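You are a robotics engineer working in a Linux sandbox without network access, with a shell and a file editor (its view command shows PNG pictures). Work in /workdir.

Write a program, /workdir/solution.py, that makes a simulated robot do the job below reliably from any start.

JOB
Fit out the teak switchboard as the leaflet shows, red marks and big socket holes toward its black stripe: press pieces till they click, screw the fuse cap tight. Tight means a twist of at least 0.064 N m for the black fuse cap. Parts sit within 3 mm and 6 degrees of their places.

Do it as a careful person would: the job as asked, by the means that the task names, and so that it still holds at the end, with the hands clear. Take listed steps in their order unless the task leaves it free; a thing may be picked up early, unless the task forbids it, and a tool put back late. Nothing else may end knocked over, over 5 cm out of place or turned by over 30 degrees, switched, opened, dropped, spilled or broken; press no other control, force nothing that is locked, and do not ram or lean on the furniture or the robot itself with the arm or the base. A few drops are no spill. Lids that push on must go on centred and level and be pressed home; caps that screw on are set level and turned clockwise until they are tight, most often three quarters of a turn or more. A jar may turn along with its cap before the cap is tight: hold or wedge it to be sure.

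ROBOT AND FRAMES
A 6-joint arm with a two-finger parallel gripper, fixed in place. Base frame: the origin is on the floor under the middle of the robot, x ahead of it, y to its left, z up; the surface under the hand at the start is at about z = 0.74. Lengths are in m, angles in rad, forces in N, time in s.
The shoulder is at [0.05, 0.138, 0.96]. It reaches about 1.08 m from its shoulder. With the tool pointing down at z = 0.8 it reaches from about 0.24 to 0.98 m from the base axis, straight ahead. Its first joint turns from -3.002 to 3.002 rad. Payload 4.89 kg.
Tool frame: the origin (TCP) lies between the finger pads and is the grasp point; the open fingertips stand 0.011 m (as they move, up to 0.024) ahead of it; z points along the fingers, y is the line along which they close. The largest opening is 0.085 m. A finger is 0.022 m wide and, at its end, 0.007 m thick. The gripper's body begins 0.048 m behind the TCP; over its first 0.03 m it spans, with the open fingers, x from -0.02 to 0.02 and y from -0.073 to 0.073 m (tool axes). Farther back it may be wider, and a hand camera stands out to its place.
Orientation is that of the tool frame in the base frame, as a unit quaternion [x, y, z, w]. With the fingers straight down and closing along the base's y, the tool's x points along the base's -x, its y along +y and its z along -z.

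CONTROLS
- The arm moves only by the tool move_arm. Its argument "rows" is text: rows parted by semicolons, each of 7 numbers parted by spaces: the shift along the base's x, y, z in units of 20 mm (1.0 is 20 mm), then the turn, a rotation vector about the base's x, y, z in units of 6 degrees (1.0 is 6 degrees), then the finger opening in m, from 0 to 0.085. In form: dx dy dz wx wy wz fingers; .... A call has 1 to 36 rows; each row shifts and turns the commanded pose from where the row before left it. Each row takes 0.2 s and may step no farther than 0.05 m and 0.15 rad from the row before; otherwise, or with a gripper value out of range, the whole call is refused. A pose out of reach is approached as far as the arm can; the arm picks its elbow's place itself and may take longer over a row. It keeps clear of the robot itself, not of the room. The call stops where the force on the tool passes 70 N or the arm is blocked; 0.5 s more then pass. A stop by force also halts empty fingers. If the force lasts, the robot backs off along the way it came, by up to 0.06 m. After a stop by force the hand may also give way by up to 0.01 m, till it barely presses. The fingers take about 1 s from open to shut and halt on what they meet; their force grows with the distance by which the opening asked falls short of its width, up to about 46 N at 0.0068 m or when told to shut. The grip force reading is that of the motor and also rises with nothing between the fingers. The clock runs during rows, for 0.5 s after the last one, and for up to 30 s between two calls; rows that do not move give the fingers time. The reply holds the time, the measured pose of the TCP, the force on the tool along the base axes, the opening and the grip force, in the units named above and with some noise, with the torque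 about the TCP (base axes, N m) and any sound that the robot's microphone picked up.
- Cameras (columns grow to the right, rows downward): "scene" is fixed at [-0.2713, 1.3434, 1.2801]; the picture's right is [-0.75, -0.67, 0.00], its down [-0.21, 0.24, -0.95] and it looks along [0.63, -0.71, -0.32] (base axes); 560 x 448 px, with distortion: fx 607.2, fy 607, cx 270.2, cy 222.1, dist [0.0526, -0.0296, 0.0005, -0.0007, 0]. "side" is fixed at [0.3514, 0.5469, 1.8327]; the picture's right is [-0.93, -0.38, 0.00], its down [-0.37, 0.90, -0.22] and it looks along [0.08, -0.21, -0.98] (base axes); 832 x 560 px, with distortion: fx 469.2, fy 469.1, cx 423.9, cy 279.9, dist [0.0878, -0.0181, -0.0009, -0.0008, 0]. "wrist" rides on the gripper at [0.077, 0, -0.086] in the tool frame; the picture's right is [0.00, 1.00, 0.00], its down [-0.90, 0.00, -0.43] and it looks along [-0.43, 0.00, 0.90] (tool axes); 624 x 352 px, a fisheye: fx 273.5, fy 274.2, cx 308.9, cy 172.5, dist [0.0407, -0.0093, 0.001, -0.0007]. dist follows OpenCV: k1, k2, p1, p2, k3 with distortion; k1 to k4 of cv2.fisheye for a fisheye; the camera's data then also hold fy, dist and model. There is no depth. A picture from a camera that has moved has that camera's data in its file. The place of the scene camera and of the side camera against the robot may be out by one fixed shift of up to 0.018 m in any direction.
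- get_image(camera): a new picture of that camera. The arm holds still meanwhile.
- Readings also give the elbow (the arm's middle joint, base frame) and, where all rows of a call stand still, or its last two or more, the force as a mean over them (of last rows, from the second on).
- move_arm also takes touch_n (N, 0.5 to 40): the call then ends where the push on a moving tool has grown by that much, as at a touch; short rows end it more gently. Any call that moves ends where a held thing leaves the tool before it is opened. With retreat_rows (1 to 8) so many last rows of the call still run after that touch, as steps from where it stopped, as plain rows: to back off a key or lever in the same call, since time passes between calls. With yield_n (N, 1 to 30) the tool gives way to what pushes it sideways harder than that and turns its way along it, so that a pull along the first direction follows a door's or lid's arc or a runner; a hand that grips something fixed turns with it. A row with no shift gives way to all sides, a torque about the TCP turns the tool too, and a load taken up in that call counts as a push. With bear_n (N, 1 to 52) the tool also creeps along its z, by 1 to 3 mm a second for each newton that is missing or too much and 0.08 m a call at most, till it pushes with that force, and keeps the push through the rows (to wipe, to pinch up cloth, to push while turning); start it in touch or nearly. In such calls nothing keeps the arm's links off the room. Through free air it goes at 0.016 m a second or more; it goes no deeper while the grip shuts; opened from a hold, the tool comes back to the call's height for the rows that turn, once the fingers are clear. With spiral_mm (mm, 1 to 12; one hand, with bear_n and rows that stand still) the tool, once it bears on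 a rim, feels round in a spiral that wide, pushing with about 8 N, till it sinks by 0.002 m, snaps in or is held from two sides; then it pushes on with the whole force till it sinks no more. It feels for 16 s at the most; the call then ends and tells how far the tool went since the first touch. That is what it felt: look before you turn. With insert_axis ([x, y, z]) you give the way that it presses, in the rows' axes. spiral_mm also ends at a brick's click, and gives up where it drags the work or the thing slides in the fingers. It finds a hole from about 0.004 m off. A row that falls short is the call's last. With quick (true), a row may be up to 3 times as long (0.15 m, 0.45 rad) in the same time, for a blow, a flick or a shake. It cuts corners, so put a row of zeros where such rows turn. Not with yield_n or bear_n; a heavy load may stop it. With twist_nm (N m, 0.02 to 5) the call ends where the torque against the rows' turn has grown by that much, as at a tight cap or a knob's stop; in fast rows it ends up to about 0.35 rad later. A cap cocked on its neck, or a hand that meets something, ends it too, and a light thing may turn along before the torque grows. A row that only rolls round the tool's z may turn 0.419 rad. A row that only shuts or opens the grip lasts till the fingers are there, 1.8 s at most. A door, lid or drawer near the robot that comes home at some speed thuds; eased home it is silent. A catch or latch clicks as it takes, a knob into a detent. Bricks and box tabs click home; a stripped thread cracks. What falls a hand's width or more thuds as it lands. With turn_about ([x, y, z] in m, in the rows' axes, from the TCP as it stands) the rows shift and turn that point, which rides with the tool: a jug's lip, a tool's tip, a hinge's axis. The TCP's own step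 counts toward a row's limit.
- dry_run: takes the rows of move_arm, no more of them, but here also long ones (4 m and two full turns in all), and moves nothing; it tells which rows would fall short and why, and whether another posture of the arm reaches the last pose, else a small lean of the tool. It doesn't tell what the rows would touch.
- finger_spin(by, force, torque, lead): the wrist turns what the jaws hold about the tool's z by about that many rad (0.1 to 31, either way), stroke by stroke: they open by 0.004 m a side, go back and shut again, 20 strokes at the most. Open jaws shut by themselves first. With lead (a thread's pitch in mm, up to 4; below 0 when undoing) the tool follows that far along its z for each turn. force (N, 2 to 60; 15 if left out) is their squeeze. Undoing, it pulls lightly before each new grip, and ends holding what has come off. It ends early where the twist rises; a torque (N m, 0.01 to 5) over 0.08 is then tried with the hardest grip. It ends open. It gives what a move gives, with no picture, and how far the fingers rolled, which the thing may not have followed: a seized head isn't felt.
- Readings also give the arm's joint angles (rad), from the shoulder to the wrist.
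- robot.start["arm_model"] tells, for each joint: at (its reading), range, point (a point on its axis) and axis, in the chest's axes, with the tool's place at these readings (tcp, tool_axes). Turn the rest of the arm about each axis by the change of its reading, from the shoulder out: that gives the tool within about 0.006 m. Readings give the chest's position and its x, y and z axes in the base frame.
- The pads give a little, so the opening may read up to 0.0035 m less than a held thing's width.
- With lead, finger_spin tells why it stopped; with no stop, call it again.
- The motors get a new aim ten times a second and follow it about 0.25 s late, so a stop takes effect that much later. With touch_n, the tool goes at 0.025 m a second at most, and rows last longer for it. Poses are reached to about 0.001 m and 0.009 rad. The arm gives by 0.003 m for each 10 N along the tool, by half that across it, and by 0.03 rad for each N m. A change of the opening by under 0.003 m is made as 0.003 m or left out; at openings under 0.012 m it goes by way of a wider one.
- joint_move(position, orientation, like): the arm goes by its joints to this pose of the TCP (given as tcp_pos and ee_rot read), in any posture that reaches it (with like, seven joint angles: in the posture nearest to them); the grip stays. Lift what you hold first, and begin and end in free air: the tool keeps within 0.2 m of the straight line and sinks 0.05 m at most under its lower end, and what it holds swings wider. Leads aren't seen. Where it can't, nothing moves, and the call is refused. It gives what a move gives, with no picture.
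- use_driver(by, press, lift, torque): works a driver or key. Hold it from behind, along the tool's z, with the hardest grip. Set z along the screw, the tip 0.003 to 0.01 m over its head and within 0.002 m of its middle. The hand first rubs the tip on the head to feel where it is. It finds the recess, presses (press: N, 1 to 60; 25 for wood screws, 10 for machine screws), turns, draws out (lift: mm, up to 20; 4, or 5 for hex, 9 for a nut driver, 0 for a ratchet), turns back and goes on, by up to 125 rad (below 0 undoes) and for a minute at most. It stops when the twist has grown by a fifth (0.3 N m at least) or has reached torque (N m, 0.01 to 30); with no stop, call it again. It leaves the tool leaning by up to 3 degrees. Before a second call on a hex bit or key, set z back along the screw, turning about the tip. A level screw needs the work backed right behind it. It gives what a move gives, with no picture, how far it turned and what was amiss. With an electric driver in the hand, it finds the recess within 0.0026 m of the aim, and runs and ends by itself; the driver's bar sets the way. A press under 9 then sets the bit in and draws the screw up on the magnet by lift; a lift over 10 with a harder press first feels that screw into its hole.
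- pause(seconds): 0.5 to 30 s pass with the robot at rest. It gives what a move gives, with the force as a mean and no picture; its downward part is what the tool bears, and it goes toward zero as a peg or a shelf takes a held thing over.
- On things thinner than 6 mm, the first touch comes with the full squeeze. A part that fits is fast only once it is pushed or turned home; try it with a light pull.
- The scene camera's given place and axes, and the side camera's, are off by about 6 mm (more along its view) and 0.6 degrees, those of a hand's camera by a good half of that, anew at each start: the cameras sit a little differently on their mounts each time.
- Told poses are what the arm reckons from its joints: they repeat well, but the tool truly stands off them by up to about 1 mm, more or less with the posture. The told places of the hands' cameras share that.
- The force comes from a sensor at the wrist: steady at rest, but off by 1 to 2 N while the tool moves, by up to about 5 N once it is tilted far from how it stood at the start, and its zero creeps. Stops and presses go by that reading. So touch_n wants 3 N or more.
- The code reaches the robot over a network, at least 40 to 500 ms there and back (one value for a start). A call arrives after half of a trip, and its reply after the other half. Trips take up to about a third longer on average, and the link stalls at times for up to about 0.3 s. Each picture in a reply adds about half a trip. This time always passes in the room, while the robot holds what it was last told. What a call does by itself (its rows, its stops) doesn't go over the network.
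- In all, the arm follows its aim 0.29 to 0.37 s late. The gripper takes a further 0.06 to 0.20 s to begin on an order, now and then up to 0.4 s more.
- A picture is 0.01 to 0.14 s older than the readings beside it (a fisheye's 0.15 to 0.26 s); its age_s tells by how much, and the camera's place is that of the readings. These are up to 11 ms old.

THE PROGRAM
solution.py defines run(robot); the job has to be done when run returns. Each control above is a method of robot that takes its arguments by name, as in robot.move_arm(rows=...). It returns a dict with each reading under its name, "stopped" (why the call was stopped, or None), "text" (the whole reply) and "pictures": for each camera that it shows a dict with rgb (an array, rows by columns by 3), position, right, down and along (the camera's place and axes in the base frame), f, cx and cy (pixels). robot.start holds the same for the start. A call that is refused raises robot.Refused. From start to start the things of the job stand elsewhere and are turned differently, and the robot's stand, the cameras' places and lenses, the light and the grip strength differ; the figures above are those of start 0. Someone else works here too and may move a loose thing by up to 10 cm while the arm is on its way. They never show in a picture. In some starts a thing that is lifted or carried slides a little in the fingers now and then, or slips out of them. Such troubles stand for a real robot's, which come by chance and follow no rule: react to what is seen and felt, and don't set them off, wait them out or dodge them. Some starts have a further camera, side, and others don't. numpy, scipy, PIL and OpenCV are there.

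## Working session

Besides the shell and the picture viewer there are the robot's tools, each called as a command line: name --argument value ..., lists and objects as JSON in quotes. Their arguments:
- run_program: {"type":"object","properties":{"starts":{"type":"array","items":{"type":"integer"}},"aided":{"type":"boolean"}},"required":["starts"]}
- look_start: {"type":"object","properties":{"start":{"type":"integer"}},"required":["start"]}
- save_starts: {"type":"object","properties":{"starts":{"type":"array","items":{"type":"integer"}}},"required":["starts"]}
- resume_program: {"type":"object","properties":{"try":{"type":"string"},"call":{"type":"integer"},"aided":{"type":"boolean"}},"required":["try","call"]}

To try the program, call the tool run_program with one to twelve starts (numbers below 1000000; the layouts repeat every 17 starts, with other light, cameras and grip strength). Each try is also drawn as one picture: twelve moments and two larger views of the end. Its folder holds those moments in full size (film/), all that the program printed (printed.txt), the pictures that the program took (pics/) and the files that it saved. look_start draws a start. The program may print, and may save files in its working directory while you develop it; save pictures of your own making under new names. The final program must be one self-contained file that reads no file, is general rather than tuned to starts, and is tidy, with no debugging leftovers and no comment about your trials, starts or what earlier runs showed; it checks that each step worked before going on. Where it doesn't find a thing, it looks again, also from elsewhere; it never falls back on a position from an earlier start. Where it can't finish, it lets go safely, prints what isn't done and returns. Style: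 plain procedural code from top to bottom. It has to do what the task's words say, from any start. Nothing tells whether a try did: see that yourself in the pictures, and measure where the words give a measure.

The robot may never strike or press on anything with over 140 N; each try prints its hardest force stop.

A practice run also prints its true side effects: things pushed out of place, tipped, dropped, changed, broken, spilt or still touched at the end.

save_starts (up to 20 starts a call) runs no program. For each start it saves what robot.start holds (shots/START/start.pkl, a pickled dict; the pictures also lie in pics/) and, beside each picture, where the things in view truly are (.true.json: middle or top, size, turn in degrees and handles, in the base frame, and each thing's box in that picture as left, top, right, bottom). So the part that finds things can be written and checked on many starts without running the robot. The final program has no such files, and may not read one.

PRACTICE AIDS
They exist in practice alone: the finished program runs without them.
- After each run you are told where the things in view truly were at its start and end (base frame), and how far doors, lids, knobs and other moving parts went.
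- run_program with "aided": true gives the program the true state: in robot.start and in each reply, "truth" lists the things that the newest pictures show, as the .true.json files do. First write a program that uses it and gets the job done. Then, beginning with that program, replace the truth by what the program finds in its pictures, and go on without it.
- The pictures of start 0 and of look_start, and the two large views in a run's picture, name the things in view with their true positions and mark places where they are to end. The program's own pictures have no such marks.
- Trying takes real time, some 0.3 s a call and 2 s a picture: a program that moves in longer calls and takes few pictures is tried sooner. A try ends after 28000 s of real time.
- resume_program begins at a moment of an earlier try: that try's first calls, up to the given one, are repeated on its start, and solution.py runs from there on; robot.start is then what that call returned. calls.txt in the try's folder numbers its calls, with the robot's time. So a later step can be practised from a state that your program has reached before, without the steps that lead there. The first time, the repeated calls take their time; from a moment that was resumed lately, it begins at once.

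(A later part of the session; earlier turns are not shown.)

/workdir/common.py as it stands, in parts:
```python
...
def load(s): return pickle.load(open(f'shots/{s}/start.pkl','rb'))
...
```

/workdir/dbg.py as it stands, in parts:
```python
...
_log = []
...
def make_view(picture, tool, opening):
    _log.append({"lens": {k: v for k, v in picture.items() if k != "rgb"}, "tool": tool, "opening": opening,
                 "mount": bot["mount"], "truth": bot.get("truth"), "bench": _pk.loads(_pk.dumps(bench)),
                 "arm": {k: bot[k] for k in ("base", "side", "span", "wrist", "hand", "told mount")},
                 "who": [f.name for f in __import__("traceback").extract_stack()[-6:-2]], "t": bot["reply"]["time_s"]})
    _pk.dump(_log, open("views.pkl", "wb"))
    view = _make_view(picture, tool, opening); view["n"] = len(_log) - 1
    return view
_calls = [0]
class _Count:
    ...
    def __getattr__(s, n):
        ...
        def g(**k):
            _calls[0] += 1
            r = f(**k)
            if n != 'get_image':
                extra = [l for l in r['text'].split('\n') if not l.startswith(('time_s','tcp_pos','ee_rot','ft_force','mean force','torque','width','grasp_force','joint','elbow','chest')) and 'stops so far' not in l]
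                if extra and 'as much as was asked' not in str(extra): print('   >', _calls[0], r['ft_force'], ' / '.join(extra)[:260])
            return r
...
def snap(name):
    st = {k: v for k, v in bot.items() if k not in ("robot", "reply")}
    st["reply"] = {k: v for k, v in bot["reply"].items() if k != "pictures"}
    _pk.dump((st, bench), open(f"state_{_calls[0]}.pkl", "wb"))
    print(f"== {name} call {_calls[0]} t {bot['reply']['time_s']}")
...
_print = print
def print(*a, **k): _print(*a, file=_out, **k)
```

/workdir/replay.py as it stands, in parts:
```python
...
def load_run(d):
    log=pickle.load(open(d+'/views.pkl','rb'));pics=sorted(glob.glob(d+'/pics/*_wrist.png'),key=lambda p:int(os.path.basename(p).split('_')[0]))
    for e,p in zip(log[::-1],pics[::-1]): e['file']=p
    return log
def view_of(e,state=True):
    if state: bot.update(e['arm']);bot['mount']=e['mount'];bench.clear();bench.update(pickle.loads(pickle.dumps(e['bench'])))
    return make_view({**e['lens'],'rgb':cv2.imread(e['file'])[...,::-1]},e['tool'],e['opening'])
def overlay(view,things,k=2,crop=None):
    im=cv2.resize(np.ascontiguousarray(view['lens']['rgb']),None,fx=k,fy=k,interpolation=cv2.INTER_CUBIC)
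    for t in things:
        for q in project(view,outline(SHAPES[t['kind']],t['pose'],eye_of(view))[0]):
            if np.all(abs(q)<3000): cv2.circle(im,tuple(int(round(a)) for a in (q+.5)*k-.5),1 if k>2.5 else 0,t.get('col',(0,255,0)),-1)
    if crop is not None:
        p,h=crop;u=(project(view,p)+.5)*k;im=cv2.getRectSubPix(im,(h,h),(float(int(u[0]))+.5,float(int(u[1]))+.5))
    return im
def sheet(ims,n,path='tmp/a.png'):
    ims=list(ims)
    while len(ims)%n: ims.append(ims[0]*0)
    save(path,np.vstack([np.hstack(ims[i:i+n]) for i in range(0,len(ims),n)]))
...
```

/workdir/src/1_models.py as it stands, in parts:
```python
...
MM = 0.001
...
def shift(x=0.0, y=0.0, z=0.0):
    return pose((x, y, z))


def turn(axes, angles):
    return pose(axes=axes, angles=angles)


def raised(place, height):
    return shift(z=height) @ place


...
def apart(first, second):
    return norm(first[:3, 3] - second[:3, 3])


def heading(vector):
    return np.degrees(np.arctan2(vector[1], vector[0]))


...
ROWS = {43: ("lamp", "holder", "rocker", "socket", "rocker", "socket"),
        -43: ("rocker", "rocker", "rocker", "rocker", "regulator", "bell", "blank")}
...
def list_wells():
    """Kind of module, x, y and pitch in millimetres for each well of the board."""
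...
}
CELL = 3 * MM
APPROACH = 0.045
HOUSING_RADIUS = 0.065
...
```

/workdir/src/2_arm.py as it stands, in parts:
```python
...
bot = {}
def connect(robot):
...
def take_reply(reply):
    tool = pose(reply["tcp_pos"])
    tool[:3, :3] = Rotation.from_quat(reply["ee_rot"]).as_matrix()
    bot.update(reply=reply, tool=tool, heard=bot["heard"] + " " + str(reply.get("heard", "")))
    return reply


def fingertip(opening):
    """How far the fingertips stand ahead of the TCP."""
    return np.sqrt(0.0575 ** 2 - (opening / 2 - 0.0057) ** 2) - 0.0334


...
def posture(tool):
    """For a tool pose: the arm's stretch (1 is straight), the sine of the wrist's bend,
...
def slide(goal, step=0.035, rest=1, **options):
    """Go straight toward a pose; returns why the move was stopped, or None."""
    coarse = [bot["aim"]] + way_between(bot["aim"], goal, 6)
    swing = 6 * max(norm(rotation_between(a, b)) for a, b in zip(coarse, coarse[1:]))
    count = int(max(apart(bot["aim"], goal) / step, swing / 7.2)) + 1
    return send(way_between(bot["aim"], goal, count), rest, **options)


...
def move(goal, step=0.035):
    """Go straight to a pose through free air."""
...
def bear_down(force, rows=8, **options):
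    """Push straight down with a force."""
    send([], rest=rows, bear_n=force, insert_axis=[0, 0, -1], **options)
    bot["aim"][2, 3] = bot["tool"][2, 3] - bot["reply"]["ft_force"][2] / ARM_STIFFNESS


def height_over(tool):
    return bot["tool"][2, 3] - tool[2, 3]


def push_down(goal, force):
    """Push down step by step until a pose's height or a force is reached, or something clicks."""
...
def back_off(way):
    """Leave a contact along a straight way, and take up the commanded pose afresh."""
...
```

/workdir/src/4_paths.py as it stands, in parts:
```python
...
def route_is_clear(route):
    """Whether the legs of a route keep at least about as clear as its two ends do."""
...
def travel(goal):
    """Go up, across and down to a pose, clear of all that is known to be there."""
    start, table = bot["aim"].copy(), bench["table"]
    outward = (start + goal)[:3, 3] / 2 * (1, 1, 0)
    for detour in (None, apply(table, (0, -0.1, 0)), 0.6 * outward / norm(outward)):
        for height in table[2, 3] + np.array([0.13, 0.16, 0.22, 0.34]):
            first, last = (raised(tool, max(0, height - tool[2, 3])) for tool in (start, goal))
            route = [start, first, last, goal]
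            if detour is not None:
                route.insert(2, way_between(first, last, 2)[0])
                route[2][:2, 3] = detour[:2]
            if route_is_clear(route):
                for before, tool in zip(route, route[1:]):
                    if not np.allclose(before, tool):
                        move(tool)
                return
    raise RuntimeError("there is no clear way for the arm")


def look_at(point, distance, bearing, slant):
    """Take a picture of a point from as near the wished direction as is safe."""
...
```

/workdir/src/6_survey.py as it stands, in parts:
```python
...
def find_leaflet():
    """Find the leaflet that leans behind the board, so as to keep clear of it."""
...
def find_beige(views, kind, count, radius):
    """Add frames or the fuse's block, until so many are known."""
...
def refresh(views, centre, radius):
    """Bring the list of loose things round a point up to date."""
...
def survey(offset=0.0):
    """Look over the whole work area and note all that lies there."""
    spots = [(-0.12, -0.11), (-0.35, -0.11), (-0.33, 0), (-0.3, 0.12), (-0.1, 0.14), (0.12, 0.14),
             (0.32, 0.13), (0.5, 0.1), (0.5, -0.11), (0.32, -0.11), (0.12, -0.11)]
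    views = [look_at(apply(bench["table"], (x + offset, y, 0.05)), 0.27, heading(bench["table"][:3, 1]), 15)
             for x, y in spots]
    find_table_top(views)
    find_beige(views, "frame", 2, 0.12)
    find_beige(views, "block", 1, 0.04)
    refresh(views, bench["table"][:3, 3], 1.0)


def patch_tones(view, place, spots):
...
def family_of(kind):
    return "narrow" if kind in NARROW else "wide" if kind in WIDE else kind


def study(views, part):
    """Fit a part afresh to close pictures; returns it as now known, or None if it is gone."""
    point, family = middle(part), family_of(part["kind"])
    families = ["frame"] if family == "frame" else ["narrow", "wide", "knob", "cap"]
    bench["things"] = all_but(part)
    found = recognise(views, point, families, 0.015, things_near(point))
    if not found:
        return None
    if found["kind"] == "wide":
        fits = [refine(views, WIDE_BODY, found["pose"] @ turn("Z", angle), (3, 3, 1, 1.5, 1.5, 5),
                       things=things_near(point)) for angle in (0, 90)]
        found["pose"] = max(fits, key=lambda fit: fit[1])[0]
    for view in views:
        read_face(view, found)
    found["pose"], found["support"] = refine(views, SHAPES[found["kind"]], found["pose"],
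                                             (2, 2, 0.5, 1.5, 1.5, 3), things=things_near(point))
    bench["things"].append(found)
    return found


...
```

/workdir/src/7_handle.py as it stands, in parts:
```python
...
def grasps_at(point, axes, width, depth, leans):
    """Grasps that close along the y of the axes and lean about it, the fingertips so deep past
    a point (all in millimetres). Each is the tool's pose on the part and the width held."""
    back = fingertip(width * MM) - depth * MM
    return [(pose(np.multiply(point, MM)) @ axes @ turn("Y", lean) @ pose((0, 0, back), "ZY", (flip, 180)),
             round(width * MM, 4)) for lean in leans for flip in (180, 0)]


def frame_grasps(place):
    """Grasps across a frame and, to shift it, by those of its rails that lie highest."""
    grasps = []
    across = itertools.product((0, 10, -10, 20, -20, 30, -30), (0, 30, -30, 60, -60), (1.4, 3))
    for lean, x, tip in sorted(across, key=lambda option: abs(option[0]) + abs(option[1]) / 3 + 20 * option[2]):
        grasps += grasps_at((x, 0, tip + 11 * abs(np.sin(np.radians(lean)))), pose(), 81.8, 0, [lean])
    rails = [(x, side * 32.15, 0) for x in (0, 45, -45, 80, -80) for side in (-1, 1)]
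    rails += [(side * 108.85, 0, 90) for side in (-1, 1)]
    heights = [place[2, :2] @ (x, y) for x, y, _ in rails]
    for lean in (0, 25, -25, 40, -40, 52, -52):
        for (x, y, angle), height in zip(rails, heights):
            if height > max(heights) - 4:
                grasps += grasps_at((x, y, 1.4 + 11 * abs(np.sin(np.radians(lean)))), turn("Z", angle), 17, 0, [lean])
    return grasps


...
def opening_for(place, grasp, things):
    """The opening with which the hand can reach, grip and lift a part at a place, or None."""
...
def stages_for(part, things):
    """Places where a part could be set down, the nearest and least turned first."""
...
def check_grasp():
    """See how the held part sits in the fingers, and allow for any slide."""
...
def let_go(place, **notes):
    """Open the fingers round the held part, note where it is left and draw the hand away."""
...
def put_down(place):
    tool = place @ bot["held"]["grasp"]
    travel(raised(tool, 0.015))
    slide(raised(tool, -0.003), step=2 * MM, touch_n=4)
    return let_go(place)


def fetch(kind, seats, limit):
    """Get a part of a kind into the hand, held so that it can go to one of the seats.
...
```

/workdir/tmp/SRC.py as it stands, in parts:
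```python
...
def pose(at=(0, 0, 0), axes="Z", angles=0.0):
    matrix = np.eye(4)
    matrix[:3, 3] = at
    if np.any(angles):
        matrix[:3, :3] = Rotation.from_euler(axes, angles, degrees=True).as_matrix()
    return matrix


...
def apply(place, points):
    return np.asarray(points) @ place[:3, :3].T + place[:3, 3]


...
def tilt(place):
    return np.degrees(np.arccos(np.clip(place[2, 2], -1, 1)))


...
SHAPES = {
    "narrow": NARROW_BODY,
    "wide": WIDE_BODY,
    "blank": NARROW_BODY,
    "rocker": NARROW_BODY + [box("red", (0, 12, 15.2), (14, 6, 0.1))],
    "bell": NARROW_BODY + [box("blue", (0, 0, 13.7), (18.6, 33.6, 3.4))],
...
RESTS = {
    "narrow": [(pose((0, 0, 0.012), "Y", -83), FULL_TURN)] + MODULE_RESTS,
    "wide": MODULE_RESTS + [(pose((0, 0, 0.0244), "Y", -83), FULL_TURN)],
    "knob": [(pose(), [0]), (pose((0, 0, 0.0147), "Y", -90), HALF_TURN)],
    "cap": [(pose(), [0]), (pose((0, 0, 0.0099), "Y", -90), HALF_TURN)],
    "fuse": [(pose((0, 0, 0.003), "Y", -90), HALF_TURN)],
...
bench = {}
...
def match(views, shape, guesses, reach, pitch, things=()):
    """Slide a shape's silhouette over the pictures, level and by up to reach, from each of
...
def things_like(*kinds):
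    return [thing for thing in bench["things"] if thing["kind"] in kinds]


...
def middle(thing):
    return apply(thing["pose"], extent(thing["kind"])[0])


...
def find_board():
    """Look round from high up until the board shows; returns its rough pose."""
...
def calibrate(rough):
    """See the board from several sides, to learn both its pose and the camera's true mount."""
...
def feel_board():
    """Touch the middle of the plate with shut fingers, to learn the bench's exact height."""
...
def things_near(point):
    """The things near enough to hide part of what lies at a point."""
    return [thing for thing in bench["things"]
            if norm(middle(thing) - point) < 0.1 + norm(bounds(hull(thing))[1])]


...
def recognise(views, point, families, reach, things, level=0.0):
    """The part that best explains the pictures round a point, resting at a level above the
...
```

```bash
cd /workdir && cat replay.py lint.py
```

```text
import glob,pickle,json,os,sys,time
src=''.join(open(f).read() for f in sorted(glob.glob('/workdir/src/[0-9]*.py')))
exec(compile(src,'SRC','exec'))
open('/workdir/tmp/SRC.py','w').write(src)
from common import truth,save
np.set_printoptions(suppress=True,linewidth=200,precision=1)
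def load_run(d):
    log=pickle.load(open(d+'/views.pkl','rb'));pics=sorted(glob.glob(d+'/pics/*_wrist.png'),key=lambda p:int(os.path.basename(p).split('_')[0]))
    for e,p in zip(log[::-1],pics[::-1]): e['file']=p
    return log
def view_of(e,state=True):
    if state: bot.update(e['arm']);bot['mount']=e['mount'];bench.clear();bench.update(pickle.loads(pickle.dumps(e['bench'])))
    return make_view({**e['lens'],'rgb':cv2.imread(e['file'])[...,::-1]},e['tool'],e['opening'])
def overlay(view,things,k=2,crop=None):
    im=cv2.resize(np.ascontiguousarray(view['lens']['rgb']),None,fx=k,fy=k,interpolation=cv2.INTER_CUBIC)
    for t in things:
        for q in project(view,outline(SHAPES[t['kind']],t['pose'],eye_of(view))[0]):
            if np.all(abs(q)<3000): cv2.circle(im,tuple(int(round(a)) for a in (q+.5)*k-.5),1 if k>2.5 else 0,t.get('col',(0,255,0)),-1)
    if crop is not None:
        p,h=crop;u=(project(view,p)+.5)*k;im=cv2.getRectSubPix(im,(h,h),(float(int(u[0]))+.5,float(int(u[1]))+.5))
    return im
def sheet(ims,n,path='tmp/a.png'):
    ims=list(ims)
    while len(ims)%n: ims.append(ims[0]*0)
    save(path,np.vstack([np.hstack(ims[i:i+n]) for i in range(0,len(ims),n)]))
NAMES={'socket module':'socket','rocker switch module':'rocker','fan regulator':'regulator','blue bell push':'bell','blank module':'blank','red pilot lamp':'lamp','fuse holder':'holder','beige cover frame':'frame','cartridge fuse':'fuse'}
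def true_thing(e):
    k=NAMES[e['name']];P=pose(e['centre'],'ZY',(e['yaw'],-e['tilt']))
    return {'kind':k,'pose':P@shift(z=-e['size'][2]/2+(0 if k in('frame','fuse') else .02))}
def load_state(d,c):
    st,b=pickle.load(open(f'runs/{d}/state_{c}.pkl','rb'));bot.update(st);bench.clear();bench.update(b)
def ideal(s):
    load_state('013_start0',51);T=truth(s);f=[e for e in T if 'cartridge' in e['name']][0]
    tb=pose((*f['centre'][:2],.74),'Z',f['yaw'])@shift(.27,.13);bench['table']=tb;bench['board']=raised(tb,.045)
    bench['edges']=ConvexHull(apply(tb,[(-.5,-.22,0),(.68,-.22,0),(.68,.34,0),(-.5,.34,0)])[:,:2]).equations
    th=[{'kind':'board','pose':bench['board']}]
    for e in T:
        t=true_thing(e)
        if t['kind']=='frame': t['pose']=pose(e['centre'],'ZX',(e['yaw'],-e['tilt']))@shift(z=-.0031)
        elif t['kind']!='fuse': t['pose'][2,3]=.74+(.012 if e['tilt'] else .02)
        th.append(t)
    bench['things']=th
import dis,builtins,sys,os,types
os.chdir('/workdir/tmp');src=open('../solution.py').read();g={};c=compile(src,'s','exec');exec(c,g);used=set()
def walk(c):
    for i in dis.get_instructions(c):
        if i.opname in('LOAD_GLOBAL','LOAD_NAME'):
            used.add(i.argval)
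            if i.argval not in g and not hasattr(builtins,i.argval): print('UNDEFINED',i.argval,c.co_name)
    for k in c.co_consts:
        if isinstance(k,types.CodeType): walk(k)
walk(c);print('unused:',[k for k in g if k not in used and k[0]!='_' and k!='run'],len(src.splitlines()),'lines')
```

```bash
cd /workdir && cat > t1.py <<'P'
exec(open('replay.py').read())
L=load_run('runs/018_start3');print([(i,e['who'][-2:]) for i,e in enumerate(L)])
V=[view_of(L[i]) for i in (0,1)];blk=things_like('block')[0]
RESTS['fuse']=[(pose(),[0])]+RESTS['fuse']
f=recognise(V,middle(blk),['fuse'],.015,things_near(middle(blk)));print(f and (f['support'],(inv(blk['pose'])@f['pose'])[:3,3]*1e3,tilt(f['pose'])))
print(match(V,SHAPES['fuse'],[blk['pose']],.003,.001,[blk])[:2])
ims=[overlay(v,[],4,(middle(blk),400)) for v in V]
for i in (3,7,8):
    v=view_of(L[i]);ims.append(overlay(v,[],3,(apply(v['tool'],(0,0,.03)),400)))
v=view_of(L[4]);ims.append(overlay(v,[],4,(middle(things_like('cap')[0]),400)))
sheet(ims,3)
P
python3 t1.py
```

```text
[(0, ['fuse_and_cap', 'look_at']), (1, ['fuse_and_cap', 'look_at']), (2, ['fuse_and_cap', 'pick']), (3, ['lower_onto', 'check_grasp']), (4, ['inspect', 'look_at']), (5, ['inspect', 'look_at']), (6, ['fetch', 'pick']), (7, ['fuse_and_cap', 'check_grasp']), (8, ['run', 'fuse_and_cap'])]
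None
(np.float64(-8.48308811187744e-05), np.float64(-0.45003119956909504))
```

View /workdir/tmp/a.png

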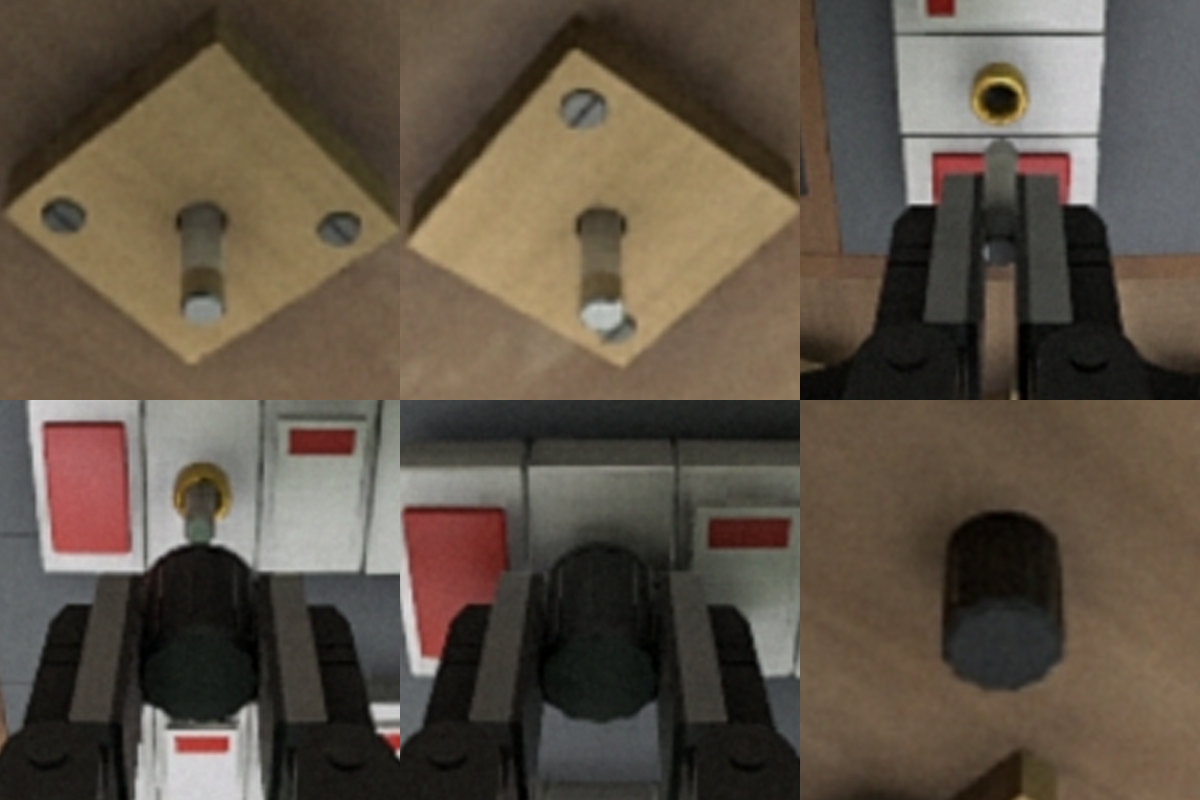

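```bash
cd /workdir && cat > src/8_job.py <<'P'


# ---------------------------------------------------------------- the job

def list_steps():
    """The leaflet's steps in their order: the kind of part and its seat on the board.
    The frame by the stripe goes on after the other one."""
    order = ("socket", "rocker", "regulator", "blank", "bell", "holder", "lamp")
    steps = [(kind, shift(x * MM, y * MM)) for wanted in order
             for kind, x, y, _ in list_wells() if kind == wanted]
    wells = dict(steps)
    steps += [("frame", shift(y=y * MM)) for y in sorted(ROWS)]
    return steps + [("knob", raised(wells["regulator"], 13.2 * MM)), ("fuse", wells["holder"]),
                    ("cap", raised(wells["holder"], 12 * MM))]


def lower_onto(seat, height):
    """Lower the held part past the rim of its seat toward a height, feeling for the way in."""
    kind = bot["held"]["kind"]
    fit = FITS[family_of(kind)]
    travel(raised(seat, fit["rim"] + 0.02) @ bot["held"]["grasp"])
    for _ in range(2):
        check_grasp()
        tool = seat @ bot["held"]["grasp"]
        move(raised(tool, fit["rim"] + 5 * MM))
        slide(raised(tool, height), step=3 * MM, touch_n=fit["push"] / 5 + 3)
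        print("down", (bot["tool"] - tool)[:3, 3] / MM, bot["reply"]["ft_force"])
        if height_over(tool) > fit["in"]:
            bear_down(10, spiral_mm=5)
            print("spiral", (bot["tool"] - tool)[:3, 3] / MM, bot["reply"]["ft_force"])
        if height_over(tool) < fit["in"] + 2 * MM:
            push_down(raised(tool, height), fit["push"])
            print("push", (bot["tool"] - tool)[:3, 3] / MM, bot["reply"]["ft_force"])
        if height_over(tool) < min(fit["in"], 11.5 * MM):
            return
        back_off((0, 0, fit["rim"] + 0.02 - height_over(tool)))
    raise RuntimeError(f"the {kind} does not go in")


def press(seat, fit, force):
    """Press on a part with the fingertips until it clicks; returns how proud it then stands."""
    top = raised(seat, fit["top"])
    tools = [top @ pose((0, 0, fingertip(fit["opening"])), "ZY", (flip, 180)) for flip in (0, 180)]
    roll = posture(bot["tool"])[2]
    tool = min(filter(reachable, tools), key=lambda tool: abs(posture(tool)[2] - roll))
    bot["grip"] = fit["opening"]
    travel(raised(tool, 0.03))
    slide(raised(tool, -4 * MM), touch_n=6)
    print("touch", (bot["tool"] - tool)[:3, 3] / MM, bot["heard"].split())
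    if -2 * MM < height_over(tool) < 0.015:
        push_down(raised(tool, -4 * MM), force)
        print("press", (bot["tool"] - tool)[:3, 3] / MM, bot["reply"]["ft_force"], bot["heard"].split())
    proud = height_over(tool)
    back_off((0, 0, 0.03 + tool[2, 3] - bot["aim"][2, 3]))
    return proud


def screw_tight():
    """Turn the cap that the fingers have set on its neck until the wrist feels it tight."""
    held, bot["held"], rolled = bot["held"], None, 0.0
    for _ in range(2):
        reply = take_reply(bot["robot"].finger_spin(by=25, force=15, torque=CAP_TORQUE, lead=1))
        rolled += reply["fingers rolled"]
        print("spin", reply["stopped"], rolled)
        if reply["stopped"]:
            break
    bot.update(aim=bot["tool"].copy(), held=held)
    return "torque asked" in str(reply["stopped"]) and rolled > 1.5 * np.pi


def fit_part(kind, seat):
    """Fetch a part, set it into its seat and make it fast there."""
    fit, bot["heard"] = FITS[family_of(kind)], ""
    part = next((part for part in things_like(kind) if apart(part["pose"], seat) < MM), None)
    force = 68 if part else 58
    if not part:
        turns = range(0, 360, 360 if kind in ("rocker", "socket") else fit["turn"])
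        seat, height = fetch(kind, [seat @ turn("Z", angle) for angle in turns], fit["release"])
        lower_onto(seat, height)
        tight = kind == "cap" and screw_tight()
        part = let_go(seat, tight=tight)
    proud = press(seat, fit, force if fit["clicks"] else 0)
    print("proud", kind, round(proud / MM, 1))
    if abs(proud) > 2 * MM or (fit["clicks"] and "snap" not in bot["heard"]) or (kind == "cap" and not part["tight"]):
        raise RuntimeError(f"the {kind} is not home")
    part["seated"] = True


def recover():
    """After a setback, empty the hand and look for what has gone astray."""
    back_off((0, 0, 0.03))
    if bot["held"]:
        held = {**bot["held"], "pose": bot["tool"] @ inv(bot["held"]["grasp"])}
        put_down(next(stage for stage in stages_for(held, bench["things"])
                      if opening_for(stage, (held["grasp"], held["width"]), bench["things"])))
    if bot["lost"]:
        point = np.array([*bot["lost"]["pose"][:2, 3], bench["table"][2, 3] + 0.05])
        bot["lost"] = None
        views = [look_at(point + step * bench["table"][:3, 1], 0.27, heading(bench["table"][:3, 1]), 15)
                 for step in (-0.05, 0.05)]
        find_beige(views, "frame", 2, 0.12)
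        refresh(views, point, 0.25)


def persist(kind, seat):
    """Try one step of the leaflet several times; returns whether it is done."""
    for attempt in range(5):
        try:
            if attempt:
                recover()
            fit_part(kind, bench["board"] @ seat)
            return True
        except (RuntimeError, bot["robot"].Refused) as setback:
            print(f"Setback: {setback}.")
    return False


def run(robot):
    steps = list_steps()
    connect(robot)
    try:
        calibrate(find_board())
        feel_board()
        find_leaflet()
        survey()
        while steps and persist(*steps[0]):
            steps.pop(0)
        recover()
        back_off((0, 0, 0.08))
    except (RuntimeError, robot.Refused) as setback:
        print(f"Setback: {setback}.")
    if steps:
        print("Not fitted: " + ", ".join(kind for kind, _ in steps) + ".")
    else:
        print("The switchboard is fitted out.")
P
python3 - <<'P'
def sub(f,a,b):
    s=open(f).read();assert s.count(a)==1,(f,a,s.count(a));open(f,'w').write(s.replace(a,b))
sub('src/1_models.py','''CELL = 3 * MM
''','''
# How each family of parts is fitted. Heights are over the seat: where the part meets the rim,
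# where it is surely in, the highest at which to release it, and its own top. Then the turn
# after which it looks the same, the push while held (N) and the opening for pressing it.
MODULE_FIT = {"rim": 0.02, "in": 0.0165, "release": 0.01, "top": 0.012,
              "turn": 180, "push": 24, "opening": 0.037, "clicks": True}
FITS = {
    "narrow": MODULE_FIT,
    "wide": MODULE_FIT,
    "frame": {"rim": 0.012, "in": 0.0095, "release": 0.008, "top": 0.0068,
              "turn": 180, "push": 8, "opening": 0.058, "clicks": True},
    "knob": {"rim": 0.0092, "in": 0.006, "release": 0.004, "top": 0.0167,
             "turn": 45, "push": 12, "opening": 0.014, "clicks": True},
    "fuse": {"rim": 0.0188, "in": 0.012, "release": 0.009, "top": 0.032,
             "turn": 45, "push": 5, "opening": 0.0, "clicks": False},
    "cap": {"rim": 0.02, "in": 0.0048, "release": 0.002, "top": 0.023,
            "turn": 45, "push": 5, "opening": 0.0, "clicks": False},
}
CAP_TORQUE = 0.12  # N m, safely over the 0.064 that counts as tight
CELL = 3 * MM
''')
sub('src/4_paths.py','''    outward = (start''','''    if apart(start, goal) < 0.06 and route_is_clear([start, goal]):
        move(goal)
        return
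    outward = (start''')
sub('src/6_survey.py','''    find_beige(views, "block", 1, 0.04)
''','''    find_beige(views, "block", 1, 0.04)
    if not things_like("fuse"):
        bench["things"] += [{"kind": "fuse", "pose": block["pose"]} for block in things_like("block")]
''')
sub('src/6_survey.py','''    found = recognise(views, point, families, 0.015, things_near(point))
    if not found:''','''    found = dict(part) if family == "fuse" else recognise(views, point, families, 0.015, things_near(point))
    if not found:''')
sub('src/6_survey.py','''    bench["things"].append(found)
    return found''','''    if found["support"] < 0.5:
        return None
    bench["things"].append(found)
    return found''')
sub('src/7_handle.py','''(0, 30, -30, 60, -60), (1.4, 3))
    for lean, x, tip in sorted(across, key=lambda option: abs(option[0]) + abs(option[1]) / 3 + 20 * option[2]):
        grasps += grasps_at((x, 0, tip + 11 * abs(np.sin(np.radians(lean)))), pose(), 81.8, 0, [lean])
''','''(30, -30, 0, 60, -60), (1.4, 3))
    for lean, x, tip in sorted(across, key=lambda option: abs(option[0]) + 20 * option[2]):
        grasps += grasps_at((x, 0, tip + 11 * abs(np.sin(np.radians(lean)))), pose(), 81.8, 0, [lean])
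    # Best is a grasp a little toward the camera's side, so that the frame's end shows.
    grasps.sort(key=lambda grasp: 180 - tilt(grasp[0]) + 300 * abs(grasp[0][0, 3] * grasp[0][0, 0] - 0.03))
''')
open('ed.py','w').write('''def sub(f,a,b):
    import glob
    f=glob.glob(f'/workdir/src/{f}*')[0] if isinstance(f,int) else f
    s=open(f).read();assert s.count(a)==1,(f,a,s.count(a));open(f,'w').write(s.replace(a,b))
''')
sub('dbg.py','''            if n != 'get_image':''','''            if n == 'get_image': bot['truth'] = r.get('truth')
            else:''')
sub('dbg.py','''"t": bot["reply"]["time_s"]})
    _pk.dump(_log, open("views.pkl", "wb"))''','''"t": bot["reply"]["time_s"], "held": _pk.loads(_pk.dumps(bot["held"])), "call": _calls[0]})
    with open("views.pkl", "ab") as f: _pk.dump(_log[-1], f)''')
sub('replay.py','''    log=pickle.load(open(d+'/views.pkl','rb'));pics''','''    f=open(d+'/views.pkl','rb');log=[]
    while f.peek(1): log.append(pickle.load(f))
    if isinstance(log[0],list): log=log[0]
    pics''')
P
cat > e3.py <<'P'
_run,_persist=run,persist
def persist(kind,seat):
    snap(kind);return _persist(kind,seat)
def print(*a,**k):
    if str(a[0]).startswith('Setback'): a=a+('call',_calls[0],'t',bot['reply']['time_s'],'view',len(_log),'at',np.round(apply(inv(bench.get('table',np.eye(4))),bot['tool'][:3,3])*1e3))
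    _print(*a,file=_out,**k)
    if str(a[0]).startswith(('Not fit','The sw')): _print(*a)
    if bot['reply']['time_s']>3300: raise SystemExit('too long')
def run(robot):
    _run(_Count(robot));snap('end');look_at(bench['board'][:3,3],.25,heading(bench['board'][:3,1]),15)
P
sh build.sh dbg.py e3.py
```

```text
unused: [] 1422 lines
```

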